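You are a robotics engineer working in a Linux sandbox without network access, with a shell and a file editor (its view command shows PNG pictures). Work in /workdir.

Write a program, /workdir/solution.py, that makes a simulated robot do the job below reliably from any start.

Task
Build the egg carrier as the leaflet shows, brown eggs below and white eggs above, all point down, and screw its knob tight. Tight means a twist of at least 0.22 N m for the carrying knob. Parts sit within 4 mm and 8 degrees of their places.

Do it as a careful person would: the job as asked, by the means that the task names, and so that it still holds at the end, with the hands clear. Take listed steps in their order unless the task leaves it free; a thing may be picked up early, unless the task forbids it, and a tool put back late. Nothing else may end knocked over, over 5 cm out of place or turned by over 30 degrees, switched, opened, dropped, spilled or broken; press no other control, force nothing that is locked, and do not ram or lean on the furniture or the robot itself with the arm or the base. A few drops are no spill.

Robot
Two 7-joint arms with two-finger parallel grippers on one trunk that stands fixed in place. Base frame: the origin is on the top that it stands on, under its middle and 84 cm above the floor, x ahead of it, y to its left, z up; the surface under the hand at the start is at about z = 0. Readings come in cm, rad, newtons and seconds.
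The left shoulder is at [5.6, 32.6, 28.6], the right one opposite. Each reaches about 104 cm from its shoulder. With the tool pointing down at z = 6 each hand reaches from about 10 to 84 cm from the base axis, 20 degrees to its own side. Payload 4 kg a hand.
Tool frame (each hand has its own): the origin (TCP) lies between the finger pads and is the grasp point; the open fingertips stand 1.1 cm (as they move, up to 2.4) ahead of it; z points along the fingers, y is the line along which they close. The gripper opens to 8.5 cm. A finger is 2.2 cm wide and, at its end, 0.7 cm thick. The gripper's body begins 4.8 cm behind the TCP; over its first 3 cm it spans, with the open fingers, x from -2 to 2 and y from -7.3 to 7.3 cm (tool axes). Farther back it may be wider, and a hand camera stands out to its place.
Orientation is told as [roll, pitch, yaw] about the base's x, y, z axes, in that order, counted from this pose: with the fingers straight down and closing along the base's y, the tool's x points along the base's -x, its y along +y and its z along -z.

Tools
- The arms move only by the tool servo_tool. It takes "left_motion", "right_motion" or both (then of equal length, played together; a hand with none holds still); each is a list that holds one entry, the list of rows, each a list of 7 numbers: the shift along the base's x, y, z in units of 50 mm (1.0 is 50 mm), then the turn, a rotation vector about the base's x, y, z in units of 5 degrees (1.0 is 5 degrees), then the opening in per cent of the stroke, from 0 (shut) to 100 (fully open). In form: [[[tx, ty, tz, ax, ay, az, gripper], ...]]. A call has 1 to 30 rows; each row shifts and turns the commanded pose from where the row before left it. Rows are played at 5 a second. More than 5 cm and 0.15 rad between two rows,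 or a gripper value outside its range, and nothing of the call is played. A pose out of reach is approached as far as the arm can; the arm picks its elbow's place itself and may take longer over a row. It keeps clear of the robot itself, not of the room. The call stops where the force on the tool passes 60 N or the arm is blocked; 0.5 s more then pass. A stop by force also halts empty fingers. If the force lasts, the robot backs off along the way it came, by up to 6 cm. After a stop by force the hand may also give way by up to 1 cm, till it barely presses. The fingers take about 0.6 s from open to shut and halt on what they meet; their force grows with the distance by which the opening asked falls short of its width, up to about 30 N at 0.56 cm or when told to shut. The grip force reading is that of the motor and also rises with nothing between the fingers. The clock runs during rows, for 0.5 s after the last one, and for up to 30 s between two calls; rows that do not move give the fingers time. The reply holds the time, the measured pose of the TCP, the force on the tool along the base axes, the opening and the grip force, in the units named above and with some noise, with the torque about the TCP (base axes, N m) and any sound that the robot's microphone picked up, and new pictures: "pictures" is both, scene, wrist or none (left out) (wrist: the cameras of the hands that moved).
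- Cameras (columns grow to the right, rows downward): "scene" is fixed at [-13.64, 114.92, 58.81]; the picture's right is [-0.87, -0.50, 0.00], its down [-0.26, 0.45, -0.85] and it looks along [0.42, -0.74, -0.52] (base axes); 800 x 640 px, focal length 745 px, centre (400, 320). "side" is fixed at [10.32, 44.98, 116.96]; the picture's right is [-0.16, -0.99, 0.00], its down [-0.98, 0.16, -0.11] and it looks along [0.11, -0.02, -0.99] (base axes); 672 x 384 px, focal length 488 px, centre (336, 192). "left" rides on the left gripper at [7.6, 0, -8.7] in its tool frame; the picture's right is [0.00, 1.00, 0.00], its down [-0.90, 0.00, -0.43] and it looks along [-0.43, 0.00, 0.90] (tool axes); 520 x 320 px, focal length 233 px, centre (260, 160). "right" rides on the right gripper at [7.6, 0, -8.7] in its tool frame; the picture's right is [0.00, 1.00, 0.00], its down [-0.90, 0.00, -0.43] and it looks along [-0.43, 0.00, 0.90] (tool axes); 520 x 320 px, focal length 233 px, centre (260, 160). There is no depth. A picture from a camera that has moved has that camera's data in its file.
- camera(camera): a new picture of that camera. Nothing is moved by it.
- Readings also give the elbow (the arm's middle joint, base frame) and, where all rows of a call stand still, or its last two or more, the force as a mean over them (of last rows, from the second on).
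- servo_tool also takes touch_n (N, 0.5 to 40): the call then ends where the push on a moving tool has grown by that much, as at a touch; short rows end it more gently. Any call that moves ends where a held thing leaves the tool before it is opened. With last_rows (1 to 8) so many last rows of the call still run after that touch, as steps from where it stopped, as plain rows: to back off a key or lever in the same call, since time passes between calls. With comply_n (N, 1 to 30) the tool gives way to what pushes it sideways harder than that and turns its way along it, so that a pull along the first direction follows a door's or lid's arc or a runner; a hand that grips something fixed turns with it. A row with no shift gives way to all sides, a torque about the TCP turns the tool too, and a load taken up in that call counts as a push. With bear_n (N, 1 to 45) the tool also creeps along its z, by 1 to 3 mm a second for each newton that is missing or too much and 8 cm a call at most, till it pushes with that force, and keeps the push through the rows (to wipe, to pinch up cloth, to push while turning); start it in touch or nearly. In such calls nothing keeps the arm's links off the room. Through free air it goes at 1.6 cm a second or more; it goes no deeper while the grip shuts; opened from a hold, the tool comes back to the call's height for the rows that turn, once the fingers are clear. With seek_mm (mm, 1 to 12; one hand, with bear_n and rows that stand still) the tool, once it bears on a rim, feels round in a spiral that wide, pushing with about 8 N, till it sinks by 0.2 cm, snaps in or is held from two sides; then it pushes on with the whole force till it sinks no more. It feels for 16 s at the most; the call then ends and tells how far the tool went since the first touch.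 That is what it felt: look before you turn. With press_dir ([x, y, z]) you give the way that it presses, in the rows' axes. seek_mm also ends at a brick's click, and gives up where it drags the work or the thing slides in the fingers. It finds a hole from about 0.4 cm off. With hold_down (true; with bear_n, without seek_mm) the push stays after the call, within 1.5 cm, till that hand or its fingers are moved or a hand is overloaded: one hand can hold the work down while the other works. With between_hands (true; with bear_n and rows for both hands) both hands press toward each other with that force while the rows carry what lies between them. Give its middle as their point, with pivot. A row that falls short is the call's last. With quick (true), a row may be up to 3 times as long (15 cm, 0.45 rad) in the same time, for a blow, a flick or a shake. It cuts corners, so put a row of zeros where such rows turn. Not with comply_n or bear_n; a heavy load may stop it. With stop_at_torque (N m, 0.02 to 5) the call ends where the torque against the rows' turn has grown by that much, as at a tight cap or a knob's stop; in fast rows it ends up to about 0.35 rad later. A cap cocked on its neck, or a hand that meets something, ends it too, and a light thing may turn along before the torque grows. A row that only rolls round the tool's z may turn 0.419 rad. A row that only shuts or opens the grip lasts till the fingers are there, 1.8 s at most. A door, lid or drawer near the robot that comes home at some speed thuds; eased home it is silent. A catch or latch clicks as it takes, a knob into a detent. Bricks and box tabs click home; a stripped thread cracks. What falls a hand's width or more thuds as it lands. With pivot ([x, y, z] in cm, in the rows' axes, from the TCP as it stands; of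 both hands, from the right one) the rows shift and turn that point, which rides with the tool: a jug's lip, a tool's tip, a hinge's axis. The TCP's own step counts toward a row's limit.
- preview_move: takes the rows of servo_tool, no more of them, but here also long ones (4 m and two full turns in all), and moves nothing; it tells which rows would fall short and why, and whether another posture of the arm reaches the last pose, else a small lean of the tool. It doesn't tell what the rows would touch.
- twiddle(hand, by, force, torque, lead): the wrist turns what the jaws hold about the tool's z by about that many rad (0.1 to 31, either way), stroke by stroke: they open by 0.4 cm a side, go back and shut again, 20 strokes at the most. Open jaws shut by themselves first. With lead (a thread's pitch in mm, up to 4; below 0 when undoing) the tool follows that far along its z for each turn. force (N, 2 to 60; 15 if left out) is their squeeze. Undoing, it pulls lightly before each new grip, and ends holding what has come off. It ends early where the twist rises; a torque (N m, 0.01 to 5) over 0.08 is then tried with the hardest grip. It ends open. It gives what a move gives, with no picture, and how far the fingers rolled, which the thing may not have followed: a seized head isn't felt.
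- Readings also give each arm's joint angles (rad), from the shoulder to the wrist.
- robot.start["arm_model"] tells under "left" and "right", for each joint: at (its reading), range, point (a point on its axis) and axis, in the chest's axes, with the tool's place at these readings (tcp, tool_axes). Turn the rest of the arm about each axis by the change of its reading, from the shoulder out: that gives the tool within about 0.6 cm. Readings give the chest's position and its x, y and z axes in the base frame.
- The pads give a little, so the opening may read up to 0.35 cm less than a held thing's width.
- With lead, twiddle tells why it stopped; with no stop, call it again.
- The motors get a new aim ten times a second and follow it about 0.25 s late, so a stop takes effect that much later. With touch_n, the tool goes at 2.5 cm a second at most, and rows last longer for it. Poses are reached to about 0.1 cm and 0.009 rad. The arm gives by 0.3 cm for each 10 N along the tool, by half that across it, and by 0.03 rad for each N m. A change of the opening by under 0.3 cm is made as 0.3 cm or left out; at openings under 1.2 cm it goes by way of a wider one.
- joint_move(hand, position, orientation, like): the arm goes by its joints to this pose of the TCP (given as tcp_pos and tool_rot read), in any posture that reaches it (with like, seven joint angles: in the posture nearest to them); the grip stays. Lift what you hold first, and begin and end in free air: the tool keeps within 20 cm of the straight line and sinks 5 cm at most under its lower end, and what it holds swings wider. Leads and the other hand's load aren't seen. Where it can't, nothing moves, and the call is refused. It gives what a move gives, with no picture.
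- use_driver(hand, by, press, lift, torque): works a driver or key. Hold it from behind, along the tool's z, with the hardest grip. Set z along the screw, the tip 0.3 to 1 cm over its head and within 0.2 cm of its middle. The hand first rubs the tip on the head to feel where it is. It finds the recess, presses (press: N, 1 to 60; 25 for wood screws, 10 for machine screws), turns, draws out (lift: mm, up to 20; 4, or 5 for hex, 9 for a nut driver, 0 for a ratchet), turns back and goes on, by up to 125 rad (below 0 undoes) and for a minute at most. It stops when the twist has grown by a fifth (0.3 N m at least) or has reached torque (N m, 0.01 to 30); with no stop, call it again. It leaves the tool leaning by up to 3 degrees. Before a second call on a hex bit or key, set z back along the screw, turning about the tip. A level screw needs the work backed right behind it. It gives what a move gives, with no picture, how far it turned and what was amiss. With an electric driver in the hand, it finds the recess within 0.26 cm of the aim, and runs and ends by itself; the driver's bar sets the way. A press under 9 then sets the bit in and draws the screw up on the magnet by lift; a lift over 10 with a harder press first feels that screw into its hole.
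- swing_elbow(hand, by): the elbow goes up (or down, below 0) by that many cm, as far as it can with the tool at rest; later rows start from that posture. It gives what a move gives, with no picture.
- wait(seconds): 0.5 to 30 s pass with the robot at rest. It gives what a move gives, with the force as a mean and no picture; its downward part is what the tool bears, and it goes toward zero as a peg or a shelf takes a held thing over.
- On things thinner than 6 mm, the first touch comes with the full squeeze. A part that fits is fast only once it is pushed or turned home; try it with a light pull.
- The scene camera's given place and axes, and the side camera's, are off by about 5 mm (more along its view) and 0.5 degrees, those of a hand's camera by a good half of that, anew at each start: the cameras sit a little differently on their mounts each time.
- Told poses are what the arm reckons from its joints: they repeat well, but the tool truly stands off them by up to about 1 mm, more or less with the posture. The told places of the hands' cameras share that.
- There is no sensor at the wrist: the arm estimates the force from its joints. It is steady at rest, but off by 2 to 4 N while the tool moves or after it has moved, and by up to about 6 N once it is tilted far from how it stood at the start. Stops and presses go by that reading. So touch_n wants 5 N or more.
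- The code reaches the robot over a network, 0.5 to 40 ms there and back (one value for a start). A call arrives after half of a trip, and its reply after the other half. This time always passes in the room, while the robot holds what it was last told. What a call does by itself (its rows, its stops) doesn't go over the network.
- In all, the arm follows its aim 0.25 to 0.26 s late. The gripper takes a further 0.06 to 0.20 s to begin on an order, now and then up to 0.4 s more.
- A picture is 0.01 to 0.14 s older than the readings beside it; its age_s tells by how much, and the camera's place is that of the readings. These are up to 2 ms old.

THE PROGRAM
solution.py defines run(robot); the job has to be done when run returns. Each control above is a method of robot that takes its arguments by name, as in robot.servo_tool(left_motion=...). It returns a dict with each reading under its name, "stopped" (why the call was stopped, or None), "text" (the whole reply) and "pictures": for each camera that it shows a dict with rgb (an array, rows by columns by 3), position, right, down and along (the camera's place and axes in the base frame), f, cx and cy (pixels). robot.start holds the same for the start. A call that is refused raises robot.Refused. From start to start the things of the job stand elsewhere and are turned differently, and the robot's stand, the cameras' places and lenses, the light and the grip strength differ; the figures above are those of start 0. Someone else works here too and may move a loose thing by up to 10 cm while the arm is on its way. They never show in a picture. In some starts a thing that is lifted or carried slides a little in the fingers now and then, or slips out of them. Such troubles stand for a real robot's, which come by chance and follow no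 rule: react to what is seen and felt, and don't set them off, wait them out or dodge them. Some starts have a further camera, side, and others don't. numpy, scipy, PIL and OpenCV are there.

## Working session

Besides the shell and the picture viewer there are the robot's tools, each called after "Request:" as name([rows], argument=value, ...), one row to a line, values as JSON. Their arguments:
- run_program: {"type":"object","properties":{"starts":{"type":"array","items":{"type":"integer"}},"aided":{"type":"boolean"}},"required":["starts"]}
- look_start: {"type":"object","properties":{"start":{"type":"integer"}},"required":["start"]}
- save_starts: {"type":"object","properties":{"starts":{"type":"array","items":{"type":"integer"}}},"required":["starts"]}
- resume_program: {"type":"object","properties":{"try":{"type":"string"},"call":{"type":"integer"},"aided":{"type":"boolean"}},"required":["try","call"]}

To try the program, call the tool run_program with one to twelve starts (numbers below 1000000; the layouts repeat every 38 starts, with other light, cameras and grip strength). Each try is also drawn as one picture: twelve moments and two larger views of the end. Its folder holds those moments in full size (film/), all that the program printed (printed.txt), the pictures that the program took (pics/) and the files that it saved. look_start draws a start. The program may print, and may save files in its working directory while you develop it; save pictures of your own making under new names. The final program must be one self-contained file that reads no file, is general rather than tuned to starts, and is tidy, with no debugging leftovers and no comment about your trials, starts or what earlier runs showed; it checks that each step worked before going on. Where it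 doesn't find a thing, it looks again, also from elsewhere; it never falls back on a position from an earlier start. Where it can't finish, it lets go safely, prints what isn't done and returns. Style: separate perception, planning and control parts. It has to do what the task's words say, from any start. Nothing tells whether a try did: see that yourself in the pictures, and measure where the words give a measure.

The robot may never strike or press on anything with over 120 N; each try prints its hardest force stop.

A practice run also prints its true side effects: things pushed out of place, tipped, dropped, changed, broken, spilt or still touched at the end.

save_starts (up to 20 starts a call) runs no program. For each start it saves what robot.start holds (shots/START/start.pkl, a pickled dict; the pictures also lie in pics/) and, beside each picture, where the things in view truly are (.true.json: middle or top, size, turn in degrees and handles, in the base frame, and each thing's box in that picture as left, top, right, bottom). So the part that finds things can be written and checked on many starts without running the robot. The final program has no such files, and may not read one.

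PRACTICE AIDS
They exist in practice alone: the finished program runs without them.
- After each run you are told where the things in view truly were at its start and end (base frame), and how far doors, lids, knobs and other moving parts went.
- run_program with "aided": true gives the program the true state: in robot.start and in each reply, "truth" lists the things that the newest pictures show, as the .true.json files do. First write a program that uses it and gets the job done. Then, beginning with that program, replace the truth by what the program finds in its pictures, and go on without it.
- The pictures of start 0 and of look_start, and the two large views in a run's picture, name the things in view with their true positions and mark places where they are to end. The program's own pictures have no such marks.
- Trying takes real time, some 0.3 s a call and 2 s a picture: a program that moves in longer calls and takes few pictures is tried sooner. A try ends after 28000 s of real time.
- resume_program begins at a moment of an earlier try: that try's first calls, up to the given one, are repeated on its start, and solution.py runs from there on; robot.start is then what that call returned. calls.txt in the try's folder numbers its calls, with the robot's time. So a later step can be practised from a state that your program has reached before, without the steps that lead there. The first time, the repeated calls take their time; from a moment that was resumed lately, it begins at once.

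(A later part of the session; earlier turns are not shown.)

```bash
cd /workdir && cat src/h_hand.py src/i_job.py
```

```text
# =============================================================================
# Control: picking up and putting down
# =============================================================================

TIGHT, KNOB_TORQUE = 0.3, 0.45      # N m: the least twist that counts, and the one asked for
KNOB_LEAD = 1.25                    # mm a turn
POST_SHOULDER = 1.8                 # the post widens this far under its top


class Handler:
    """Picks parts up and puts them down.  stroke is the grasp to which the hand has come down, if any."""

    def __init__(self, rig, scout):
        self.rig, self.scout, self.arm = rig, scout, rig.arm
        self.stroke = None

    def withdraw(self):
        """Goes straight up to where the hand came down from; an empty hand opens first."""
        arm, grasp = self.arm, self.stroke
        if grasp:
            if arm.held is None and arm.asked < grasp.opening - 0.3:
                arm.fingers(grasp.opening)
            for _ in range(3):
                if arm.line(arm.aim[0] * (1, 1, 0) + (grasp.p[2] + grasp.rise) * UP, step=1.5):
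                    break
            self.stroke = None

    def pick(self, part, grasps):
        """Lifts a loose part by one of the grasps.  Tells whether the arm got to one."""
        if not self._take_hold(part, grasps):
            return False
        self.withdraw()
        return True

    def put(self, target):
        """Sets the held part down in the target pose.  Tells whether it let go of it there."""
        self.stroke = grasp = self._hover(target)
        if grasp is None:
            return False
        self.arm.line(grasp.p + (grasp.rise - 0.7) * UP, grasp.R, step=0.7)
        done = self._thread(grasp, target) if self.rig.world.on_post(target) else self._set_down(grasp, target)
        if done:
            self.arm.release(grasp.opening)
            self.rig.views = []
        self.withdraw()
        return done

    def put_aside(self):
        """Sets the held part down where it can be taken anew, and returns its pose there."""
        arm = self.arm
        stage = self.rig.planner(arm.held.moved(arm.p, arm.R)).refuge(Grips.of(arm.held, arm.width))
        log('  aside', stage and tell(stage))  # DEV
        if stage and self.put(stage):
            return stage
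        raise Lost(self._put_anywhere())

    def tighten(self, knob):
        """Screws down the knob that stands on the post's thread, with a new hold wherever the hand is
        stopped short.  Tells whether it got tight."""
        rig, arm = self.rig, self.arm
        for _ in range(3):
            if not self._take_hold(knob, rig.planner(knob).from_above()):
                break
            arm.lower(0.25, 0.25, step=0.15, touch=6)
            log('  knob on', arm.p - knob.p, arm.q)  # DEV
            twist = arm.twiddle(KNOB_TORQUE, KNOB_LEAD)
            self.withdraw()
            if twist >= TIGHT:
                return True
            knob.p[2] = (as_built(knob, [rig.snap()], rig.room()) or knob).p[2]
            rig.world.built.append(knob)
        return False

    def turn_back(self, tier):
        """Turns a plate to the leaflet's direction by one of its eggs, which stays in its hole."""
        for egg in tier[1:]:
            if self._take_hold(egg, self.rig.planner(egg).in_place()):
                self.rig.world.built.append(egg)
                self._turn_round_post(tier, -tier[0].hole_turn)
                self.arm.release(self.stroke.opening)
                self.withdraw()
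                return

    def _take_hold(self, part, grasps):
        """Comes down on a part and grips it.  Tells whether the arm got to one of the grasps."""
        rig, arm, world = self.rig, self.arm, self.rig.world
        number = rig.travel(grasp.q for grasp in grasps)
        if number is None:
            return False
        planned, view = replace(part), rig.snap()
        if part in world.riding_on(world.tray):
            self.scout.follow(world.tray, [view])
        seen = locate(part, view, rig.room(part), world)
        neighbours = [other for other in world.loose if other is not part and length(other.p - part.p) < 11]
        if self.scout.drop_stale(neighbours, [view]):
            raise Lost(part.p)
        world.forget(part)
        if seen is None:
            raise Lost(part.p)
        self.stroke = grasp = grasps[number].following(planned, seen)
        arm.asked = grasp.opening
        arm.line(grasp.p + (grasp.rise - 1) * UP, grasp.R)
        if arm.lower(grasp.rise - 1, 2.5, step=0.35) > 0.2:
            raise Lost(part.p)
        still = locate(seen, rig.snap(), rig.room(), world)
        if still is None or not alike(still, seen) or not arm.grip(seen, grasp.width):
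            log('  MISSED', arm.width)  # DEV
            raise Lost(seen.p)
        log('  gripped', arm.width, 'tool lean', angle(arm.R[:, 2], -UP), 'q', arm.q)  # DEV
        arm.held, rig.views = squeezed(seen.seen_from(arm.p, arm.R), not part.is_egg), []
        return True

    def _put_anywhere(self):
        """Sets the held part down on a free spot, however it lies in the fingers.  Returns the spot."""
        rig, arm = self.rig, self.arm
        spot = rig.planner(arm.held).free_spots()[0]
        R = tool_axes(*grid(np.arange(0, 360, 30), np.arange(-60, 61, 15)))
        depth = -(carried(arm.body(), 0 * R[:, 0], R)[..., 2] - arm.body()[:, 3]).min(1)
        p = spot - (R @ arm.held.p) * (1, 1, 0) + (LOW_LAYER + 1.5 + depth[:, None]) * UP
        askew = np.abs(angle(R @ arm.held.axis, UP) - EGG_LYING * arm.held.is_egg)
        rig.travel(good_postures(rig.space(arm), arm.q, p, R, depth + R[:, 2] @ arm.held.p + askew / 30, arm.body()))
        lowest = (carried(arm.body(), arm.p[None], arm.R[None])[0, :, 2] - arm.body()[:, 3]).min()
        drop = lowest - rig.world.floor(arm.p)
        self.stroke = Grasp(arm.p - drop * UP, arm.R, arm.q, drop, arm.width, arm.width + 1.5)
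        arm.lower(drop + 1.0, 2.5)
        arm.release(self.stroke.opening)
        self.withdraw()
        return arm.p

    def _see_held(self, view):
        """Notes how the held part lies in the fingers.  Tells whether the picture shows that."""
        arm = self.arm
        held = in_hand(arm.held, arm.p, arm.R, view, self.rig.world.room())
        arm.held = held or arm.held
        return held is not None

    def _hover(self, target):
        """Brings the held part over the target.  Returns the grasp that sets it there, or None."""
        rig, arm, world = self.rig, self.arm, self.rig.world
        for _ in range(4):
            grasps = list(rig.planner(target).reach(target, Grips.of(arm.held, arm.width), True).grasps())
            number = rig.travel(grasp.q for grasp in grasps)
            if number is None:
                log('  no grasp at target', len(grasps))  # DEV
                return None
            planned, view = grasps[number], rig.snap()
            goal = arm.held.moved(planned.p, planned.R)
            if not self._see_held(view) or (world.in_carrier(target) and not self.scout.sees_stand(view)):
                return None
            if world.over_plate(target):
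                tier = world.tier()
                turned = turn_on_post(tier, [view], [rig.room(part) for part in tier])
                world.turn_round_post(tier + [target, goal], turned)
            grasp = planned.following(arm.held.moved(planned.p, planned.R), goal, bool(target.shape.hole_ring))
            if grasp.near(planned):
                break
        log('  hover tool lean', angle(grasp.R[:, 2], -UP), 'q', arm.q)  # DEV
        return grasp

    def _set_down(self, grasp, target):
        """Lowers the part into a hole or onto the mat.  An egg turns its plate to the leaflet's direction."""
        arm, world = self.arm, self.rig.world
        left = arm.lower(arm.aim[0][2] - grasp.p[2], 1.3, step=0.2, touch=6)
        if not world.over_plate(target):
            return left < 1.0
        if left < 0.35:
            self._turn_round_post(world.tier() + [target], -world.tier()[0].hole_turn)
        return left < 0.35

    def _turn_round_post(self, parts, degrees):
        """Turns the hand, and these parts with it, round the post, as far as the arm has room for that."""
        rig, arm = self.rig, self.arm
        space = Space(arm.chain, rig.world.solids(rig.world.built + [rig.world.stand]) + rig.fixtures(arm))
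        (p, R), post, q, poses = arm.aim, rig.world.stand.p, arm.q[None], []
        steps = round(abs(degrees) / 1.5)
        for Q in spin(np.arange(1, steps + 1) * degrees / max(steps, 1)) if steps else ():
            pose = post + Q @ (p - post), Q @ R
            q, gap, slack = space.follow(q, [pose])
            gap = np.minimum(gap, space.hand_gap(pose[0][None], pose[1][None], hand_body(arm.width)))
            if gap[0] < 0.4 or slack[0] < 0.03:
                break
            poses.append(pose)
        if poses:
            arm.play(poses, touch_n=8)
            log('  turned', degrees, 'got', np.degrees(turn_between(R, arm.aim[1])[2]))  # DEV
            rig.world.turn_round_post(parts, np.degrees(turn_between(R, arm.aim[1])[2]))

    def _enter(self, height):
        """Lowers the held part onto the post till the tool is at that height, feeling for the hole where
        it sticks.  A tool that has strayed far in that has the part beside the post."""
        arm, start = self.arm, self.arm.p
        for _ in range(3):
            if arm.p[2] < height + 0.1 or arm.lower(arm.aim[0][2] - height, 4.0, touch=6) < 0.1:
                return True
            arm.seek()
            if length((arm.p - start)[:2]) > 0.75:
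                log('  STRAYED', arm.p - start)  # DEV
                return False
        return arm.p[2] < height + 0.1

    def _thread(self, grasp, target):
        """Slides the part down the post onto the stack, its holes in the leaflet's direction."""
        arm, seat = self.arm, grasp.p[2]
        if not self._enter(seat + max(grasp.rise - OVER_POST - POST_SHOULDER - 0.5, 0.22)):
            return False
        if arm.p[2] > seat + 0.8:
            arm.line(arm.aim[0] * (1, 1, 0) + (seat + 0.6) * UP, step=0.8, comply_n=3)
        held = arm.held.moved(arm.p, arm.R)
        on_post = Part(held.kind, target.p * (1, 1, 0) + held.p * UP, upright_to(held.axis).T @ held.R)
        part = as_built(on_post, [self.rig.snap()], self.rig.world.room())
        if part:
            seat = arm.p[2] - np.clip(part.p[2] - target.p[2], -0.3, 2.0)
            if target.shape.hole_ring:
                self._turn_round_post([], -part.hole_turn)
        left = arm.lower(arm.aim[0][2] - seat + 0.8, 2.5, step=0.15, touch=6)
        log('  seated', left - 0.8, 'tool off plan', arm.p - grasp.p)  # DEV
        return 0 < left < 1.35
# =============================================================================
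# The job
# =============================================================================

class Job:
    """Goes through the leaflet's steps, and checks each before the next."""

    ATTEMPTS = 10

    def __init__(self, robot):
        self.rig = Rig(robot)
        self.scout = Scout(self.rig)
        self.handler = Handler(self.rig, self.scout)

    @property
    def world(self):
        return self.rig.world

    def build(self):
        if RESUME: restore(self)  # DEV
        else:  # DEV
            self.scout.survey()  # DEV
        #KEEP self.scout.survey()
        for kind, _ in groupby(BILL):
            if RESUME and resumed_past(self, kind): continue  # DEV
            if kind == "plate":
                self.clear_way()
            if kind.endswith("egg"):
                self.fill_plate(kind)
            elif kind == "knob":
                self.screw_on()
            else:
                self.place(self.world.next_on_post(kind))
        self.rig.look_round(self.world.built[-3:], 26, 2)  # DEV
        for part in self.world.built: as_built(part, self.rig.views, self.rig.room(part))  # DEV
        self.rig.rest(self.rig.arm)

    def clear_way(self):
        """Moves the loose parts that the growing carrier would shut in to the open, while they can be reached."""
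        world = self.world
        for part in [part for part in world.loose if length(part.p - world.stand.p) < 20]:
            later = self.rig.planner(part, world.full_carrier())
            if part in world.loose and not later.in_place():
                log('== CLEAR WAY', tell(part))  # DEV
                try:
                    self._carry(part, min(later.stages(), key=lambda stage: stage.lean))
                except Lost as loss:
                    log('  LOST', loss.place)  # DEV
                    self.handler.withdraw()
                    self.scout.find(BILL, loss.place)

    def fill_plate(self, kind):
        """Puts an egg in each hole of the uppermost plate, till all of them are seen to sit well."""
        world, plate = self.world, self.world.tier()[0]
        order = self.rig.planner(Part(kind, plate.p)).hole_order(plate)
        for rounds_left in (3, 2, 1, 0):
            for hole in order:
                goal = Part(kind, plate.holes()[hole] + EGG_SEAT * UP)
                if all(length(part.p - goal.p) > 2 for part in world.built):
                    self.place(goal)
            for egg, seen in self.scout.inspect_tier():
                log('  FAULT', egg.p, seen and tell(seen))  # DEV
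                world.forget(egg)
                if seen and rounds_left and self.rig.planner(seen).transfer(egg)[0]:
                    world.loose.append(seen)
                elif seen:
                    print(f"A {kind} seems to sit askew, and can't be set right.")
                    world.built.append(egg)
            if len(world.tier()) == 1 + len(order):
                if abs(plate.hole_turn) < (2.0 if rounds_left else 4.0):
                    return
                self._turn_back(world.tier())
        raise Stuck(f"the {kind}s don't all sit well")

    def _turn_back(self, tier):
        log('== TURN BACK', tier[0].hole_turn)  # DEV
        with suppress(Lost):
            self.handler.turn_back(tier)
        self.handler.withdraw()
        self.world.built += [egg for egg in tier if egg not in self.world.built]

    def screw_on(self):
        """Stands the knob on the post's thread, and turns it down till it is tight on its seat."""
        knob = self.world.next_on_post("knob").shifted(KNOB_THREAD * UP)
        self.place(knob)
        for _ in range(3):
            try:
                if self.handler.tighten(knob) and self._confirm(self.world.next_on_post("knob")):
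                    return
                break
            except Lost:
                log('  LOST knob')  # DEV
                self.handler.withdraw()
                self.world.forget(knob)
                if not self._confirm(knob):
                    self.place(knob)
        self.world.forget(knob)
        raise Stuck("the knob isn't tight on its seat")

    def place(self, goal):
        """Gets a part into its place in the carrier, whatever happens to it on the way."""
        for _ in range(self.ATTEMPTS):
            log('== PLACE', goal.kind, goal.p); checkpoint(self)  # DEV
            try:
                if self._move_toward(goal) and self._confirm(goal):
                    return
            except Lost as loss:
                log('  LOST', loss.place)  # DEV
                self.handler.withdraw()
                if length((loss.place - goal.p)[:2]) < 4 and self.world.missing(goal.kind) and self._confirm(goal):
                    return
                self.scout.find(BILL, loss.place)
        raise Stuck(f"a {goal.kind} couldn't be put in its place")

    def _candidates(self, goal):
        """The loose parts that could go to the goal: one that is there already, then those that stand
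        upright, the ones outside the tray first."""
        world = self.world
        return sorted((part for part in world.loose if part.kind == goal.kind),
                      key=lambda part: (length(part.p - goal.p) > 2, part.lean > 15,
                                        world.floor(part.p) > MAT_TOP, length(part.p - goal.p)))

    def _move_toward(self, goal):
        """Takes a part to the goal, or to a stage on its way there.  Tells whether it went to the goal."""
        if not self._candidates(goal):
            self.scout.find([goal.kind])
        if not self._candidates(goal):
            raise Stuck(f"a {goal.kind} wasn't found")
        for part in self._candidates(goal):
            target = self._carry(part, goal)
            if target:
                return target is goal
        raise Stuck(f"no {goal.kind} can be reached")

    def _carry(self, part, goal):
        """Takes this part toward the goal.  Returns the pose in which it was set down; None if it can't be reached."""
        if part.lean > 3 and not self.world.over_plate(part):
            self.scout.examine(part)
        grasps, target = self.rig.planner(part).transfer(goal)
        log('  take', tell(part), len(grasps), 'to', 'goal' if target is goal else tell(target))  # DEV
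        if not self.handler.pick(part, grasps):
            return None
        if not any(self.handler.put(target) for _ in range(2)):
            target = self.handler.put_aside()
            goal.take_pose(goal.shifted(self.scout.recheck_stand()))
        if not self.world.in_carrier(target):
            self.world.loose.append(target)
            if target.lean <= 3:
                self.scout.examine(target)
        return target

    def _confirm(self, goal):
        """Looks whether the part is in its place, from other sides too if need be, and counts it in if
        so.  A plate's turn and its eggs' lean are judged later, when it is full."""
        rig, room = self.rig, self.rig.room()
        for look in (lambda: [rig.snap()], lambda: rig.look_round([goal], 16 + goal.shape.radius, 2) or rig.views):
            seen = as_built(goal, look(), room)
            if seen and abs(seen.p[2] - goal.p[2]) < (0.7 if goal.is_egg else 0.33):
                if goal.kind != "lid" or sits_well(seen, goal, 0.7):
                    self.world.built.append(goal)
                    return True
        if seen:
            self.world.loose.append(seen)
        else:
            self.scout.find([goal.kind], goal.p)
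        return False

    def give_up(self, reason):
        """Lets go of what the hand holds, clears the work, and tells what is left to do."""
        rig, handler = self.rig, self.handler
        for step in (handler.withdraw, lambda: rig.arm.held and handler.put_aside(), lambda: rig.rest(rig.arm)):
            with suppress(Lost, rig.robot.Refused):
                if self.world:
                    step()
        left = BILL[len(self.world.built):] if self.world else BILL
        print(f"Not finished: {reason}.  Still to be put in: {', '.join(left)}.")


def run(robot):
    if RESUME: robot.start.setdefault('arm_model', RESUME['arm_model']); robot.start.setdefault('chest position', RESUME['chest']); [robot.start.setdefault(k, v) for k, v in RESUME['readings'].items()]  # DEV
    job = Job(robot)
    try:
        job.build()
    except Exception as reason:     # whatever ends the work, the hand has to let go safely
        import traceback; traceback.print_exc()  # DEV
        job.give_up(reason)
```

```bash
cd /workdir && cat src/f_arm.py src/g_rig.py
```

```text
# =============================================================================
# Control: one arm
# =============================================================================

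EGG_SQUEEZE = 0.4       # an egg is held by asking for this much less than its width


class Lost(Exception):
    """A part isn't where it was thought to be, or has left the hand, near the given place."""

    def __init__(self, place):
        super().__init__("a part was lost from sight")
        self.place = place


class Stuck(Exception):
    """The job cannot go on."""


def leg(start, end, step):
    """Tool poses on the straight way from one pose to another, at most step cm apart."""
    (p, R), (next_p, next_R) = start, end
    twist = turn_between(R, next_R)
    rows = int(max(length(next_p - p) / step, length(twist) / min(0.1, 0.15 * step))) + 1
    return [(p + t * (next_p - p), turn(t * twist) @ R) for t in np.arange(1, rows + 1) / rows]


class Arm:
    """One arm: its readings and its moves.  aim is the commanded pose of the tool, asked the commanded
    opening, and held the part in the fingers, in the tool frame."""

    def __init__(self, robot, side):
        self.robot, self.side = robot, side
        self.chain = Chain(robot.start["arm_model"][side], np.array(robot.start["chest position"]))
        self.mount, self.held = np.zeros(6), None
        self._note(robot.start)
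        self.asked = self.width

    def _note(self, reply, aim=None):
        """Takes in a reply, and tells whether the tool got to the aim."""
        side = self.side
        CLOCK[:2] = reply["time_s"], CLOCK[1] + (reply is not self.robot.start)  # DEV
        self.q, self.p = np.array(reply[f"{side}_joint angles"]), np.array(reply[f"{side}_tcp_pos"])
        self.R = Rotation.from_euler("xyz", reply[f"{side}_tool_rot"]).as_matrix() @ TOOL_DOWN
        self.width, self.torque = reply[f"{side}_gripper_width"], np.array(reply[f"{side}_torque"])
        self.stopped = reply.get("stopped")
        extras(reply)  # DEV
        there = (bool(aim) and not self.stopped and length(self.p - aim[0]) < 0.4
                 and length(turn_between(self.R, aim[1])) < 0.04)
        self.aim = aim if there else (self.p, self.R)
        if not there and reply is not self.robot.start: log('    arm', self.p, aim and self.p - aim[0], 'F', reply[f"{side}_force"], 'T', self.torque, 'w', self.width, '|', str(self.stopped).replace('(left hand): the force on the tool changed by as much as was asked; the commanded pose now lies on the row\'s line', 'touch')[:130], ' '.join(l for l in reply['text'].split('\n') if l.startswith(('fingers', 'strokes'))))  # DEV
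        if self.held is not None and not self._feels_something():
            self._check_hold()
        return there

    def _feels_something(self):
        """Whether something keeps the fingers apart, other than the post down which a part may have slid."""
        return self.width > max(self.asked + 0.12, 2 * POST_RADIUS + 0.4)

    def _check_hold(self):
        """The fingers have closed in: shuts them a little more, to tell a part that slid from one that is gone."""
        part, self.held, stopped = self.held, None, self.stopped
        log('  loose in hand', self.width, self.asked, stopped)  # DEV
        if self.asked > 0.3:
            self.fingers(self.asked - 0.3)
        if not self._feels_something():
            log('  SLIPPED', self.p, self.width)  # DEV
            raise Lost(self.p)
        self.held, self.stopped = part, stopped

    def body(self):
        """The balls of the hand and of what it holds."""
        balls = hand_body(self.width)
        return balls if self.held is None else np.vstack([balls, self.held.balls()])

    def solids(self):
        return arm_solids(self.chain, self.q)

    def picture(self):
        reply = self.robot.camera(camera=self.side)
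        TRUTH[:] = reply.get('truth') or []; CLOCK[1] += 1; CLOCK[2] += 1  # DEV
        return reply["pictures"][self.side]

    def play(self, poses, **options):
        """Moves the tool through the poses, one a row.  Tells whether it got to the last; a call
        that gives way or bears down has no such goal."""
        for first in range(0, len(poses), 30):
            rows, (p, R) = [], self.aim
            for next_p, next_R in poses[first:first + 30]:
                step = np.hstack([(next_p - p) / 5, np.degrees(turn_between(R, next_R)) / 5])
                rows.append([*step.tolist(), float(np.clip(100 * self.asked / 8.5, 0, 100))])
                p, R = next_p, next_R
            reply = self.robot.servo_tool(**{f"{self.side}_motion": [rows]}, **options)
            if not self._note(reply, None if {"comply_n", "bear_n"} & set(options) else (p, R)):
                return False
        return True

    def line(self, p, R=None, step=2.0, **options):
        """Moves the tool straight to a pose, by at most step cm a row."""
        return self.play(leg(self.aim, (p, self.aim[1] if R is None else R), step), **options)

    def lower(self, drop, slow, step=0.25, touch=7):
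        """Goes down by the drop, the last stretch slowly, till it is stopped twice at one height by a
        touch.  Returns how much of the way is left."""
        end, R = self.aim[0] - drop * UP, self.aim[1]
        left = np.inf
        for _ in range(4):
            brake = end + np.clip(self.aim[0][2] - end[2], 0, slow) * UP, R
            if self.play(leg(self.aim, brake, 0.5) + leg(brake, (end, R), step), touch_n=touch):
                return 0.0
            before, left = left, self.p[2] - end[2]
            if before - left < 0.15 or left < 0.1:
                break
        return left

    def seek(self):
        """Feels round on a rim for the hole, and pushes on down into it."""
        self.play([self.aim] * 2, bear_n=8, seek_mm=4, press_dir=[0, 0, -1])

    def fingers(self, opening):
        self.asked = opening
        self.play([self.aim])

    def grip(self, part, width):
        """Shuts the fingers on a part, lightly on an egg.  Tells whether they met it at about that width."""
        self.fingers(width - EGG_SQUEEZE if part.is_egg else 0.0)
        while part.is_egg and self.width < self.asked + 0.22 and self.asked > part.shape.grip[0] - 0.35:
            self.fingers(self.asked - 0.3)
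        return self._feels_something() and part.shape.grip[0] - 0.5 < self.width < width + 0.4

    def release(self, opening):
        self.held = None
        self.fingers(opening)

    def twiddle(self, torque, lead):
        """Screws down what lies between the fingers, stroke by stroke, till something stops that, by
        twelve turns at the most.  Returns the twist that stopped it, or 0."""
        self.held = None
        for _ in range(6):
            self._note(self.robot.twiddle(hand=self.side, by=12.5, force=20, torque=torque, lead=lead))
            if self.stopped:
                break
        self.asked, reason = self.width, self.stopped or ""
        if "rose to the torque" in reason:
            return torque
        slip = re.search(r"at about ([\d.]+) N m", reason)
        return float(slip[1]) if slip else 0.0

    def swing(self, q):
        """Goes to a posture by the joints.  Tells whether the tool got to its pose."""
        (p,), (R,), _, _ = self.chain.frames(q)
        was = dict(call=CLOCK[1] + 1, side=self.side, a=self.q.tolist(), b=q.tolist(), t=CLOCK[0], held=self.held and self.held.kind)  # DEV
        reply = self.robot.joint_move(hand=self.side, position=p.tolist(), like=q.tolist(),
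                                      orientation=Rotation.from_matrix(R @ TOOL_DOWN).as_euler("xyz").tolist())
        print(json.dumps(dict(was, got=reply[f"{self.side}_joint angles"], dt=reply['time_s'] - was['t'], cpu=time.process_time(), stopped=reply['stopped'])), file=open('moves.txt', 'a'))  # DEV
        return self._note(reply, (p, R))
# =============================================================================
# Control: the robot in the scene
# =============================================================================

LONGEST_SWING = 0.5     # rad, of any joint in one call


class Rig:
    """The two arms in the scene: the left one looks and works, the right one stands aside.  views
    are the pictures taken since a part last moved."""

    def __init__(self, robot):
        self.robot = robot
        self.arm, self.idle = Arm(robot, "left"), Arm(robot, "right")
        self.world, self.views = None, []

    def fixtures(self, arm):
        return CAMERA_MAST + (self.idle if arm is self.arm else self.arm).solids()

    def space(self, arm):
        """Where an arm may travel: clear of all that is known, and above all that may lie about."""
        origin = self.world.kitchen.origin
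        height = LOW_LAYER if self.world.stand else MAT_TOP + POST_LENGTH + 1.5
        layer = box(origin + (-35, -70, -5), origin + (45, 33, height))
        return Space(arm.chain, self.world.solids() + self.fixtures(arm) + [layer], shyness=1.7)

    def planner(self, part, *solids):
        """A planner for the part, which keeps clear of these solids too."""
        return Planner(self.world, self.arm.chain, self.arm.q, self.fixtures(self.arm) + list(solids), part)

    def room(self, *without):
        """What may hide the given parts from the hand camera."""
        held = [] if self.arm.held is None else self.arm.held.moved(self.arm.p, self.arm.R).solids()
        return Obstacles(self.world.solids(without) + held)

    def travel(self, postures, arm=None):
        """Takes an arm to the first of the postures that it can get to.  Returns its number, or None."""
        arm = arm or self.arm
        space = self.space(arm)
        for number, q in enumerate(postures):
            for _ in range(4):
                before, way = arm.q, route(space, arm.body(), arm.q, q)
                if way is not None and all(self._swing(arm, space, stop) for stop in way):
                    return number
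                log('  no way', way and len(way), arm.q, q)  # DEV
                if arm.stopped or joint_distance(arm.q, before) < 0.02:
                    break
        return None

    def _swing(self, arm, space, goal):
        """One straight joint motion, in pieces so short that the robot has no cause for a way of its
        own.  Each piece has to be still free from where the elbow has settled."""
        pieces = 1 + int(np.abs(goal - arm.q).max() / LONGEST_SWING)
        for q in np.linspace(arm.q, goal, pieces + 1)[1:]:
            gaps = space.gaps_along(arm.q, q, arm.body())
            if gaps.min() < min(gaps[0], gaps[-1], 0.4) - 0.3:
                log('    way closed', gaps.min(), gaps[0], gaps[-1])  # DEV
                return False
            try:
                if not arm.swing(q):
                    return False
            except self.robot.Refused:
                log('    refused', arm.q, q)  # DEV
                if not self._glide(arm, space, q):
                    return False
        return True

    @staticmethod
    def _glide(arm, space, q):
        """A piece that the robot refuses to make by the joints is made by the tool's poses."""
        poses = list(zip(*arm.chain.frames(np.linspace(arm.q, q, 2 * len(joint_line(arm.q, q)))[1:])[:2]))
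        _, gap, slack = space.follow(arm.q[None], [(p[None], R[None]) for p, R in poses])
        return gap[0] > 0.6 and slack[0] > 0.03 and arm.play(poses)

    def rest(self, arm):
        return self.travel(plan_rest(self.space(arm), arm.q, arm.body()), arm) is not None

    def snap(self):
        arm = self.arm
        view = View(arm.picture(), arm.mount, self.fixtures(arm) + arm.solids()[:-2], arm.width)
        self.views = self.views[-23:] + [view]
        print(json.dumps(dict(n=CLOCK[2], call=CLOCK[1], q=arm.q.tolist(), p=arm.p.tolist(), R=arm.R.tolist(), width=arm.width, held=arm.held and (arm.held.kind, arm.held.p.tolist(), arm.held.R.tolist()), truth=[(t['name'], t['centre'], t['tilt'], t['yaw']) for t in TRUTH])), file=open('snaps.txt', 'a'))  # DEV
        return view

    def look_at(self, targets, distance, times=1, steepest=90):
        """Takes pictures of the target points from about that far, each from a new side."""
        arm, views = self.arm, []
        room = Obstacles(self.world.solids() + self.fixtures(arm) + column(arm.chain))
        for _ in range(times):
            postures = plan_look(self.space(arm), arm.q, arm.body(), room, targets, distance, steepest, self.views)
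            if self.travel(postures) is not None:
                views.append(self.snap())
        return views

    def look_round(self, parts, distance, times, steepest=60):
        """Takes pictures of the parts from several sides."""
        sides = np.vstack([circle(1.0, 0.35, 6), UP])
        points = [part.p + sides * ((min(part.shape.radius, 5) + 0.3) * (X + Y) + part.drop() * UP) for part in parts]
        return self.look_at(np.vstack(points), distance, times, steepest)


class Scout:
    """Looks for parts, and keeps the rig's world true to what it sees."""

    def __init__(self, rig):
        self.rig = rig

    def survey(self):
        """Finds the tray, the stand and the loose parts, and learns how the hand camera sits."""
        rig = self.rig
        rig.world = World(self._first_sight())
        rig.rest(rig.idle)
        for _ in range(3):
            self._sweep()
            if self._find_fixtures():
                break
        else:
            raise Stuck("the tray or the stand wasn't found")
        world = rig.world
        calibrate(world, rig.views, FAR_REACHES)
        rig.look_at(world.stand.at(np.vstack([circle(5.0, 0.6, 6), [(0, 0, 8), (0, 0, 14), (0, 0, 19)]])), 24, 2)
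        for group in SEARCH_GROUPS:
            self._search(group)
            calibrate(world, rig.views, (0.4, 0.25, 0.15))
        self.find(BILL)
        log('mount', rig.arm.mount * (1, 1, 1, 57, 57, 57), 'missing', [k for k in set(BILL) if world.missing(k)])  # DEV
        for part in world.parts(): log('   ', tell(part), support(part, rig.views, world.room(part)))  # DEV

    def _first_sight(self):
        """Roughly where the tray is, from the pictures at the start or, with the hand moved, from new ones."""
        rig, finds = self.rig, []
        pictures = rig.robot.start["pictures"]
        for aside in (12, -24, 12):
            views = [View(picture, np.zeros(6)) for picture in pictures.values()]
            trays = zip(map(find_tray, views), views)
            finds += [(support(tray, [view], Obstacles([])), tray) for tray, view in trays if tray]
            log('tray', [(round(float(s), 2), t.p) for s, t in finds])  # DEV
            if any(score > 0.3 for score, _ in finds):
                break
            rig.arm.line(rig.arm.p + aside * Y - 3 * X, touch_n=10)
            pictures = rig.robot.camera(camera="scene")["pictures"]
        if not finds:
            raise Stuck("the egg tray wasn't found")
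        return max(finds, key=lambda find: find[0])[1]

    def _sweep(self):
        """Looks over the whole counter, there and back."""
        world = self.rig.world
        spots = world.spots(4.0) + 2 * UP
        for middle in (-4, -26, -50, -72, -72, -50, -26, -4):
            self.rig.look_at(spots[np.abs(spots[:, 1] - world.tray.p[1] - middle) < 15], 33)

    def _find_fixtures(self):
        rig, room = self.rig, Obstacles([])
        tray = best_place("tray", rig.views, room, patch(rig.world.tray.p * (1, 1, 0) + MAT_TOP * UP, 5.6, 0.7))
        if tray:
            rig.world = world = World(tray)
            stand = best_place("stand", rig.views, world.room(), patch(world.kitchen.origin + MAT_TOP * UP, 7, 0.7))
            log('fixtures', tray.p, support(tray, rig.views, room), stand and (stand.p, support(stand, rig.views, world.room())))  # DEV
            world.stand = stand if stand and support(stand, rig.views, world.room()) > 0.2 else None
        return rig.world.stand is not None

    def _search(self, group, area=None):
        """Finds the group's missing parts in the views, with closer looks at what is in doubt."""
        rig = self.rig
        if any(map(rig.world.missing, group[0])):
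            for doubt in detect(group, rig.views, rig.world, area)[:3]:
                if rig.world.missing(doubt.kind):
                    log('doubt', tell(doubt), support(doubt, rig.views, rig.world.room()))  # DEV
                    close = rig.look_round([doubt], 18 + doubt.shape.radius, 3)
                    detect(group, close or rig.views, rig.world, (doubt.p, 3.0), lenience=0.08)

    def find(self, kinds, near=None):
        """Looks for the missing parts of these kinds: round a place, if one is given, then everywhere."""
        rig, world = self.rig, self.rig.world
        rig.views = []
        for area in ([] if near is None else [(near, 13.0), (near, 22.0)]) + [None, None]:
            if not any(map(world.missing, kinds)):
                break
            if area:
                spots = world.spots(3.0, area) + 2 * UP
                if not len(spots) or not rig.look_at(spots, 13 + area[1], 3):
                    continue
            else:
                self._sweep()
            self.follow(world.tray, rig.views, far=True)
            self.drop_stale(world.loose, rig.views)
            known = list(world.loose)  # DEV
            for group in SEARCH_GROUPS:
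                self._search(group, area)
            log('found', area and area[1], [tell(part) for part in world.loose if part not in known], 'missing', [k for k in set(BILL) if world.missing(k)])  # DEV

    def follow(self, base, views, far=False):
        """Notes where the views show the tray or the stand to be, with all that rides on it."""
        group = self.rig.world.riding_on(base)
        solids = self.rig.room(*group).solids
        for part, pose in zip(group, slid(group, views, solids) or far and moved_away(group, views, solids) or ()):
            part.take_pose(pose)

    def sees_stand(self, view):
        """Whether the picture leaves it likely that the stand is still in its place."""
        group = self.rig.world.riding_on(self.rig.world.stand)
        log('  stand', group_presence(group, [view], self.rig.room(*group).solids))  # DEV
        return group_presence(group, [view], self.rig.room(*group).solids) > LIKELY

    def recheck_stand(self):
        """Measures the stand's place anew, from above its post's height.  Returns how far it has moved."""
        rig, world = self.rig, self.rig.world
        stand, before, world.stand = world.stand, world.stand.p, None
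        try:
            views = rig.look_at(stand.at(np.vstack([circle(11.0, 0.6, 8), circle(5.0, 10.0, 4)])), 34, 3)
        finally:
            world.stand = stand
        if views:
            self.follow(stand, views, far=True)
        return stand.p - before

    def drop_stale(self, parts, views):
        """Forgets those of the parts that the views show to be gone, and returns them."""
        gone = [part for part in parts if presence(part, views, self.rig.room(part), 1.0) < GONE]
        for part in gone:
            log('  GONE', tell(part), presence(part, views, self.rig.room(part), 1.0))  # DEV
            self.rig.world.forget(part)
        return gone

    def examine(self, part):
        """Measures a loose part anew, from close by."""
        rig, room = self.rig, self.rig.room(part)
        views = rig.look_round([part], 16 + part.shape.radius, 3)
        if views:
            seen = measure(part, views, room, rig.world)
            log('  examined', tell(seen), 'was', part.p, part.lean, 'presence', presence(seen, views, room), 'misfit', misfit(seen, views, room))  # DEV
            if presence(seen, views, room) < THERE:
                rig.world.forget(part)
                raise Lost(part.p)
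            part.take_pose(seen)

    def inspect_tier(self):
        """Looks at the uppermost plate's eggs from several sides, and closer at those in doubt.
        Returns each one that doesn't sit well, with how it was seen: None if it is gone."""
        rig, world = self.rig, self.rig.world
        tier = world.tier()
        views = rig.look_round(tier[1:], 21, 4, steepest=40) or rig.views
        world.turn_round_post(tier, turn_on_post(tier, views, [rig.room(part) for part in tier]))

        def faults(share):
            eggs = in_holes(tier, views, [rig.room(part) for part in tier])
            return [(egg, seen) for egg, seen in zip(tier[1:], eggs) if not sits_well(seen, egg, share)]

        doubtful = faults(0.9)
        for egg, _ in doubtful:
            views = views + rig.look_round([egg], 17, 3, steepest=35)
        return doubtful and faults(1.05)
```

```bash
cd /workdir && for r in runs/02[2-6]_start*; do grep -B1 "taken as seen" $r/log.txt 2>/dev/null | grep "in hand" | grep -v "plate\|lid" | sed "s|^|$(basename $r) |" | cut -c1-260; done | head -60
```

```text
(no output)
```

```bash
cd /workdir && cat src/a_head.py src/a_log.py src/e2_grasp.py
```

```text
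"""Builds the egg carrier of the leaflet with the left arm and its hand camera.

The file has five parts: models (parts, robot, kitchen), perception, planning,
control, and the job itself.  Lengths are in cm, in the robot's base frame.
"""
import re
from contextlib import suppress
from dataclasses import dataclass, field, replace
from functools import cache, cached_property
from itertools import groupby, islice

import cv2
import numpy as np
from scipy.spatial.transform import Rotation

X, Y, UP = np.eye(3)
TOOL_DOWN = np.diag([-1.0, 1.0, -1.0])


def unit(v):
    v = np.asarray(v, float)
    return v / np.maximum(np.linalg.norm(v, axis=-1, keepdims=True), 1e-12)


def length(v):
    return np.sqrt((np.asarray(v, float) ** 2).sum(-1))


def turn(rotvec):
    return Rotation.from_rotvec(rotvec).as_matrix()


def turn_between(a, b):
    """Rotation vector(s) that take the orientation a to the orientation b."""
    return Rotation.from_matrix(b @ np.swapaxes(a, -1, -2)).as_rotvec()


def spin(degrees):
    """Rotation(s) about the vertical."""
    return turn(np.multiply.outer(np.radians(degrees), UP))


def upright_to(axis):
    """The least rotation that takes the vertical to this axis."""
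    normal = np.cross(UP, axis)
    if length(normal) < 1e-9:
        return np.eye(3) if axis[2] > 0 else turn(np.pi * X)
    return turn(unit(normal) * np.arctan2(length(normal), axis[2]))


def angle(a, b):
    """Angle between two directions, in degrees."""
    return np.degrees(np.arccos(np.clip((unit(a) * unit(b)).sum(-1), -1, 1)))


def tool_axes(heading, tilt):
    """Tool orientation(s): turned by heading about the vertical, and tilted about the
    closing line so that the camera sinks (tilt > 0) or rises (tilt < 0).  In degrees."""
    return spin(heading) @ turn(np.multiply.outer(-np.radians(tilt), Y)) @ TOOL_DOWN


def grid(*values):
    """All combinations of the values, as one flat array for each."""
    return [axis.ravel().astype(float) for axis in np.meshgrid(*values, indexing="ij")]


def circle(radius, z=0.0, n=48, centre=(0.0, 0.0)):
    a = np.arange(n) * 2 * np.pi / n
    return np.stack([centre[0] + radius * np.cos(a), centre[1] + radius * np.sin(a), np.full(n, z)], 1)
import time  # DEV
np.set_printoptions(precision=2, suppress=True, linewidth=200)  # DEV
CLOCK, TRUTH = [0.0, 0, 0], []  # DEV
def log(*a): print(f'[{CLOCK[1]} p{CLOCK[2]} t{CLOCK[0]:.0f} c{time.process_time():.0f}]', *[round(float(x), 2) if isinstance(x, (float, np.floating)) else x for x in a], file=open('log.txt', 'a'))  # DEV
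def tell(part):  # DEV
    near = [t for t in TRUTH if part.kind.split()[-1] in t['name'] and length(part.p - t['centre']) < 3]  # DEV
    t = min(near, key=lambda t: length(part.p - t['centre']), default=None)  # DEV
    yaw = f" yaw {np.degrees(np.arctan2(part.R[1, 0], part.R[0, 0])) % 60:.1f}" if part.shape.hole_ring else ''  # DEV
    return f"{part.kind} {part.p} lean {part.lean:.1f}{yaw}" + (f" (err {part.p - t['centre']} true {t['tilt']}" + (f" yaw {t['yaw'] % 60:.1f})" if yaw else ')') if t else '')  # DEV
import json  # DEV
RESUME = None  # DEV
def checkpoint(job):  # DEV
    w, rig, dump = job.world, job.rig, lambda ps: [(p.kind, p.p.tolist(), p.R.tolist()) for p in ps]  # DEV
    readings = {f'{a.side}_{k}': v for a in (rig.arm, rig.idle) for k, v in (('joint angles', a.q.tolist()), ('tcp_pos', a.p.tolist()), ('gripper_width', a.width), ('torque', [0, 0, 0]), ('tool_rot', Rotation.from_matrix(a.R @ TOOL_DOWN).as_euler('xyz').tolist()))}  # DEV
    print(json.dumps(dict(call=CLOCK[1], fixed=dump([w.tray, w.stand]), loose=dump(w.loose), built=dump(w.built), mount=rig.arm.mount.tolist(), arm_model=rig.robot.start['arm_model'], chest=rig.robot.start['chest position'], readings=dict(readings, time_s=CLOCK[0])), default=lambda a: a.tolist()), file=open('states.txt', 'a'))  # DEV
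def restore(job):  # DEV
    load = lambda key: [Part(k, np.array(p), np.array(R)) for k, p, R in RESUME[key]]  # DEV
    job.rig.world = w = World(load('fixed')[0]); w.stand, w.loose, w.built = load('fixed')[1], load('loose'), load('built')  # DEV
    job.rig.arm.mount[:] = RESUME['mount']; CLOCK[1] = RESUME['call']; RESUME['step'] = 0  # DEV
def resumed_past(job, kind):  # DEV
    RESUME['step'] += 6 if kind.endswith('egg') else 1  # DEV
    return RESUME['step'] <= len(RESUME['built'])  # DEV
PRESS = ['']  # DEV
def extras(reply):  # DEV
    lines = [l for l in reply.get('text', '').split('\n') if l and not l.startswith(('left', 'right', 'time_s', 'chest', 'stopped', 'stops so', 'fingers rolled', 'strokes'))]  # DEV
    press = [l for l in lines if l.startswith('hardest')]  # DEV
    if press and press[0] != PRESS[0]: PRESS[0] = press[0]; log('  !!PRESS', press[0])  # DEV
    if [l for l in lines if l not in press]: log('  !!TEXT', ' '.join(l for l in lines if l not in press)[:200])  # DEV
# =============================================================================
# Planning: grasps
# =============================================================================

RISE = 7.0              # the hand comes straight down from this far over a grasp
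OVER_POST = 1.5         # and a part that goes on the post from this far over its top
STEEPEST = 70.0         # the most that the tool leans from the vertical, in degrees
GRASP_SWIVELS = (-95, -75, -50, -25, 0, 25, 50, 75, 95)


@dataclass
class Grips:
    """Ways to hold a part, in the part's frame: tool orientations R (t, 3, 3) and, for each of them,
    tool positions p (t, n, 3) with their costs (t, n).  The fingers then stand the width apart."""
    R: np.ndarray
    p: np.ndarray
    cost: np.ndarray
    width: float

    @staticmethod
    def of(held, width):
        """The one grip by which a part, given in the tool frame, is held."""
        return Grips(held.R.T[None], -(held.p @ held.R)[None, None], np.zeros((1, 1)), width)

    def only(self, allowed):
        return replace(self, cost=np.where(allowed, self.cost, np.inf))


@cache
def square_grips(kind):
    """Grips that close squarely across the part's axis; they differ in tilt and in where the pads lie."""
    width, low, high = SHAPES[kind].grip
    holed, span = SHAPES[kind].hole_ring, 90 if kind.endswith("spacer") else 180
    tilt, phase = grid(np.arange(-60, 61, 7.5), (0, 15, 30, 45)) if holed else grid(np.arange(-span, span, 7.5), (0,))
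    R = tool_axes(phase, tilt)
    if low == high:
        aside, height = grid((-0.45, -0.2, 0, 0.2, 0.45), (low, low + 0.25))
    else:
        pitch = 0.165 if kind == "short spacer" else 0.33
        aside, height = grid(np.arange(-0.66, 0.67, pitch), np.arange(high + 0.1, max(low, -0.2), -pitch))
    middle = aside[:, None] * (spin(phase) @ X)[:, None] + height[:, None] * UP
    p = middle - (finger_tip(width) - 0.9) * R[:, None, :, 2]
    x, _, z = np.moveaxis((np.linspace(low, high, 24)[:, None] * UP - p[:, :, None]) @ R[:, None], -1, 0)
    inside = np.minimum(1.1 - np.abs(x), finger_tip(width) - z)
    hold = 2 * inside.max(-1) if low == high else (high - low) * (inside > 0.05).mean(-1)
    return Grips(R, p, np.where(hold > 0.95, 1.5 / np.maximum(hold, 0.95), np.inf), width)


@cache
def skew_grips(kind, skew):
    """Grips on an egg that close askew to its axis by so many degrees: enough to get it out of a corner."""
    shape, (side, tilt) = SHAPES[kind], grid((-1, 1), np.arange(-180, 180, 10))
    width = 2 * np.hypot(shape.radius * np.cos(np.radians(skew)), shape.half_height * np.sin(np.radians(skew)))
    R = turn(np.radians(skew * side)[:, None] * X) @ tool_axes(0 * tilt, tilt)
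    p = 0.15 * UP - (finger_tip(width) - np.array([[1.2], [0.85]])) * R[:, None, :, 2]
    return Grips(R, p, np.tile([1.5, 2.0], (len(R), 1)) + skew / 90, width)


def twins(part, pitch):
    """The orientations in which a part looks the same as in its own, so many degrees apart if it is round."""
    if part.shape.hole_ring:
        return part.R @ spin(np.arange(0, 360, 60))
    level = spin(np.degrees(np.arctan2(part.axis[1], part.axis[0]))) @ turn(np.radians(part.lean) * Y)
    turns = (level if part.lean > 15 else upright_to(part.axis)) @ spin(np.arange(0, 360, pitch))
    return np.vstack([turns, turns @ upright_to(-UP)]) if part.is_spacer else turns


@dataclass
class Grasp:
    """A tool pose at a part, with the posture from which the hand comes down to it, so far above."""
    p: np.ndarray
    R: np.ndarray
    q: np.ndarray
    rise: float
    width: float
    opening: float

    def following(self, start, end, with_holes=False):
        """This grasp moved along with a part from one pose to another.  A turn about the part's own
        axis counts only where its holes are to be followed."""
        Q = end.R @ start.R.T if with_holes else start.R @ upright_to(end.axis @ start.R) @ start.R.T
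        return replace(self, p=end.p + Q @ (self.p - start.p), R=Q @ self.R)

    def near(self, other):
        return length(self.p - other.p) < 0.35 and length(turn_between(self.R, other.R)) < 0.07


def crowding(gap, ample):
    """The cost of a gap that is less than ample."""
    share = gap / ample
    return 0.6 / np.maximum(share, 0.12) - 0.6 + 12 * np.maximum(0.12 - share, 0)


class Reach:
    """What it costs an arm to hold a part in one pose, for each grip and each twin of the pose.  The
    hand, opened by the play, has to clear the space on its way down and up.  A plan keeps a reserve
    of room, which the grip that the hand really has may use up."""

    def __init__(self, space, now, part, grips, play, rise, swivels):
        self.chain, self.width, self.rise = space.chain, grips.width, rise
        self.reserve = 1.0 if grips.cost.size > 1 else 0.0
        self.opening = grips.width + play
        frames = twins(part, 15 if self.reserve else 5)
        self.R = frames @ grips.R[:, None]
        self.p = part.p + np.einsum("sij,tnj->tnsi", frames, grips.p)
        lean = angle(self.R[..., 2], -UP)
        steepness = (lean / 70) ** 2 + np.maximum(lean - 55, 0) / 10
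        steepness[lean >= STEEPEST + 10 * (1 - self.reserve)] = np.inf
        self.costs = grips.cost[..., None] + steepness[:, None]
        self.q = np.zeros((*lean.shape, 7))
        self._rate_hand(space)
        self._rate_arm(space, now, swivels)

    def _rate_hand(self, space):
        pads = finger_pads(self.opening) + (0, 0, finger_tip(self.width) - finger_tip(self.opening), 0)
        body = hand_balls(self.opening)
        for balls, least, ample, lifts in ((pads, 0.1, 0.6, (0, 0.45, 1.3, 2.6)), (body[:44], 0.12, 1.0, (0, 1.5, 4)),
                                           (body[44:], 0.45, 2.0, (0, 3.5, self.rise))):
            gap, least = np.full(self.costs.shape, ample), least - 0.25 * (1 - self.reserve)
            for lift in lifts:
                t, _, s = index = np.nonzero(np.isfinite(self.costs) & (gap > least))
                there = space.hand_gap(self.p[index] + lift * UP, self.R[t, s], balls, ample)
                gap[index] = np.minimum(gap[index], there)
            self.costs += np.where(gap > least, crowding(gap, ample), np.inf)

    def _rate_arm(self, space, now, swivels):
        t, s = np.nonzero(np.isfinite(self.costs).any(1))
        p, R = self.p[t, self.costs[t, :, s].argmin(1), s], self.R[t, s]
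        index, q = self.chain.postures(p + self.rise * UP, R, swivels, slack=0.06)
        best = np.full(self.q.shape[:2], np.inf)
        if len(q):
            _, gap, slack = space.follow(q, [(p[index] + share * self.rise * UP, R[index]) for share in (0.5, 0.0)])
            possible = (gap > 0.1 + 0.4 * self.reserve) & (slack > 0.04 + 0.05 * self.reserve)
            cost = (0.3 * joint_distance(q, now) + 0.5 * awkwardness(self.chain, q) + crowding(gap, 3.0)
                    + 8 * np.maximum(0.25 - slack, 0) + np.where(possible, 0, np.inf))
            order = np.argsort(-cost)
            best[t[index[order]], s[index[order]]] = cost[order]
            self.q[t[index[order]], s[index[order]]] = q[order]
        self.costs += best[:, None]

    @property
    def cost(self):
        """The cost of each grip."""
        return self.costs.min(2)

    def grasps(self, extra=0.0, count=4):
        """The cheapest grasps, each with another orientation; extra is a further cost for each grip."""
        costs = self.costs + np.asarray(extra)[..., None]
        for t, s in np.transpose(np.unravel_index(np.argsort(costs.min(1), axis=None)[:count], self.q.shape[:2])):
            n = np.argmin(costs[t, :, s])
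            if np.isfinite(costs[t, n, s]):
                p, R = self.p[t, n, s], self.R[t, s]
                (q,), _ = self.chain.track(self.q[t, s][None], p + self.rise * UP, R)
                yield Grasp(p, R, q, self.rise, self.width, self.opening)


class Planner:
    """Plans how an arm, now in a given posture, gets a part to a goal: at once, or by way of
    stages where it sets the part down to take it anew.  fixtures are the solids beyond the world's."""

    GOOD_ENOUGH, STAGE_COST = 7.5, 2.0

    def __init__(self, world, chain, now, fixtures, part):
        self.world, self.chain, self.now, self.part = world, chain, now, part
        self.solids = world.solids([part]) + fixtures

    def reach(self, pose, grips, placing, swivels=GRASP_SWIVELS):
        space = Space(self.chain, self.solids + ([] if placing else pose.solids()))
        play = (0.55 if placing else 0.9) if pose.is_egg else (0.8 if placing else 1.3)
        bottom = pose.p[2] - pose.drop()
        rise = max(RISE, LOW_LAYER + 1 - bottom)
        if self.world.on_post(pose):
            rise = max(self.world.post_top + OVER_POST - bottom, 0 if placing else 4.5)
        return Reach(space, self.now, pose, grips, play, rise, swivels)

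    def in_place(self):
        """The grasps by which the part can be held where it is."""
        return list(self.reach(self.part, square_grips(self.part.kind), False).grasps())

    def from_above(self):
        """The grasps that have the tool in line with the part's axis, and the elbow straight up: in
        any other posture the elbow swings out while the tool rolls."""
        grips = square_grips(self.part.kind)
        in_line = (angle(grips.R[:, :, 2], -UP) < 1)[:, None] & (length(grips.p[..., :2]) < 0.01)
        return list(self.reach(self.part, grips.only(in_line), False, swivels=(0,)).grasps())

    def refuge(self, grips):
        """The stage on which the part, held like that, is best set down; None if there is none."""
        costs = [(self.reach(stage, grips, True).cost.min() + stage.lean / 30, stage) for stage in self.stages()]
        cost, stage = min(costs, key=lambda pair: pair[0])
        return stage if np.isfinite(cost) else None

    def transfer(self, goal):
        """The grasps to try on the part, and the pose to which it then goes; no grasps if there is no way."""
        grips = square_grips(goal.kind)
        final = self.reach(goal, grips, True).cost
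        start = self.reach(self.part, grips.only(np.isfinite(final)), False)
        options = [((start.cost + final).min(), start, final, goal)]
        if options[0][0] > self.GOOD_ENOUGH and np.isfinite(final).any():
            stages = self.stages()
            costs = np.array([self.reach(stage, grips, False).cost for stage in stages])
            onward = (costs + final).min((1, 2)) + self.STAGE_COST
            onward = np.minimum(onward, ((costs[:, None] + costs).min((2, 3)) + onward).min(1) + self.STAGE_COST)
            for skew in range(0, 91 if goal.is_egg else 1, 15):
                held = skew_grips(goal.kind, skew) if skew else grips
                start = self.reach(self.part, held, False)
                for stage, cost, rest in sorted(zip(stages, costs, onward), key=lambda stop: stop[2]):
                    if start.cost.min() + rest + 1.5 < min(option[0] for option in options) and not self._is_at(stage):
                        cost = self.reach(stage, held.only(np.isfinite(start.cost)), True).cost if skew else cost
                        options.append(((start.cost + cost).min() + rest, start, cost, stage))
        log('  options', np.array(sorted(o[0] for o in options)[:4]))  # DEV
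        total, start, extra, target = min(options, key=lambda option: option[0])
        return list(start.grasps(extra)) if np.isfinite(total) else [], target

    def _is_at(self, pose):
        apart = angle(pose.axis, self.part.axis)
        return length(pose.p - self.part.p) < 3 and (apart < 25 or (pose.is_spacer and apart > 155))

    def free_spots(self):
        """A few free spots on the mat, well apart; the best is the freest that is within easy reach."""
        world = self.world
        spots = world.spots(1.5)
        spots = spots[world.floor(spots) == MAT_TOP]
        edge = np.min(world.kitchen.mat.half[:2] - np.abs(spots - world.kitchen.mat.p)[:, :2], 1)
        things = Obstacles([solid for solid in self.solids if solid.p[2] + solid.half[2] > MAT_TOP + 0.1])
        free = np.minimum(things.clearance(spots[:, None] + UP, np.zeros(1), 16.0), edge + 1) - self.part.shape.radius
        far = length((spots - self.chain.base)[:, :2])
        under_shelf = np.maximum((spots - world.kitchen.origin)[:, 0] - 5, 0)
        merit = np.minimum(free, 5) - 0.1 * np.abs(far - 42) - 0.15 * under_shelf - 0.02 * length(spots - world.stand.p)
        chosen = []
        for k in np.argsort(-merit):
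            if not chosen or (len(chosen) < 3 and free[k] > 2.5 and length(spots[k] - chosen).min() > 14):
                chosen.append(spots[k])
        return chosen

    def stages(self):
        """Poses in which the part can be set down: on the mat, or in the tray."""
        world, part, kind = self.world, self.part, self.part.kind
        turns = [] if part.is_egg else [part.R if part.lean < 3 else np.eye(3)]
        if part.is_egg or part.lean > 15 and not part.shape.hole_ring:
            leans = [90] if not part.is_egg else [EGG_LYING] + [part.lean] * int(EGG_LYING + 10 < part.lean < 125)
            turns += [spin(heading) @ turn(np.radians(lean) * Y) for lean in leans
                      for heading in range(0, 180 if part.is_spacer else 360, 60)]
        poses = [Part(kind, spot + Part(kind, spot, R).drop() * UP, R) for spot in self.free_spots() for R in turns]
        if part.is_egg:
            seats = world.tray.holes() + EGG_SEAT * UP
            others = np.array([other.p for other in world.parts() if other is not part and other is not world.tray])
            apart = np.sort(length(seats[:, None] - others), 1)
            order = np.argsort(-np.minimum(apart[:, :3], 9).sum(1))
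            poses += [Part(kind, seats[k]) for k in order if apart[k, 0] > 4.5][:4]
        return poses

    def hole_order(self, plate):
        """The plate's holes in opposite pairs, which keep it level; those hardest to reach come first,
        while they have no neighbours."""
        eggs = [Part(self.part.kind, hole + EGG_SEAT * UP) for hole in plate.holes()]
        bare, costs = self.solids, []
        for egg in eggs:
            self.solids = bare + [solid for other in eggs if other is not egg for solid in other.solids()]
            costs.append(self.reach(egg, square_grips(egg.kind), True).cost.min())
        self.solids = bare
        pairs = sorted(range(3), key=lambda k: -max(costs[k], costs[k + 3]))
        return [k for pair in pairs for k in (pair, pair + 3)]
```

```bash
cd /workdir && ls runs | tail -40; ls runs/026* | head -30
```

```text
023_start183
023_start187
023_start188
023_start189
024_start195
024_start196
024_start201
024_start203
024_start205
024_start206
024_start208
024_start212
024_start214
024_start218
024_start220
024_start223
025_start215
025_start221
025_start224
025_start228
025_start229
025_start230
025_start235
025_start237
025_start238
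025_start241
025_start245
025_start248
026_start266
026_start268
026_start269
026_start270
026_start274
026_start278
026_start280
026_start285
026_start291
026_start292
026_start295
026_start302
runs/026_start266:
calls.txt
film
film.png
log.txt
moves.txt
pics
printed.txt
snaps.txt
solution.py
states.txt

runs/026_start268:
calls.txt
film
film.png
log.txt
moves.txt
pics
printed.txt
snaps.txt
solution.py
states.txt

runs/026_start269:
calls.txt
film
film.png
log.txt
moves.txt
```

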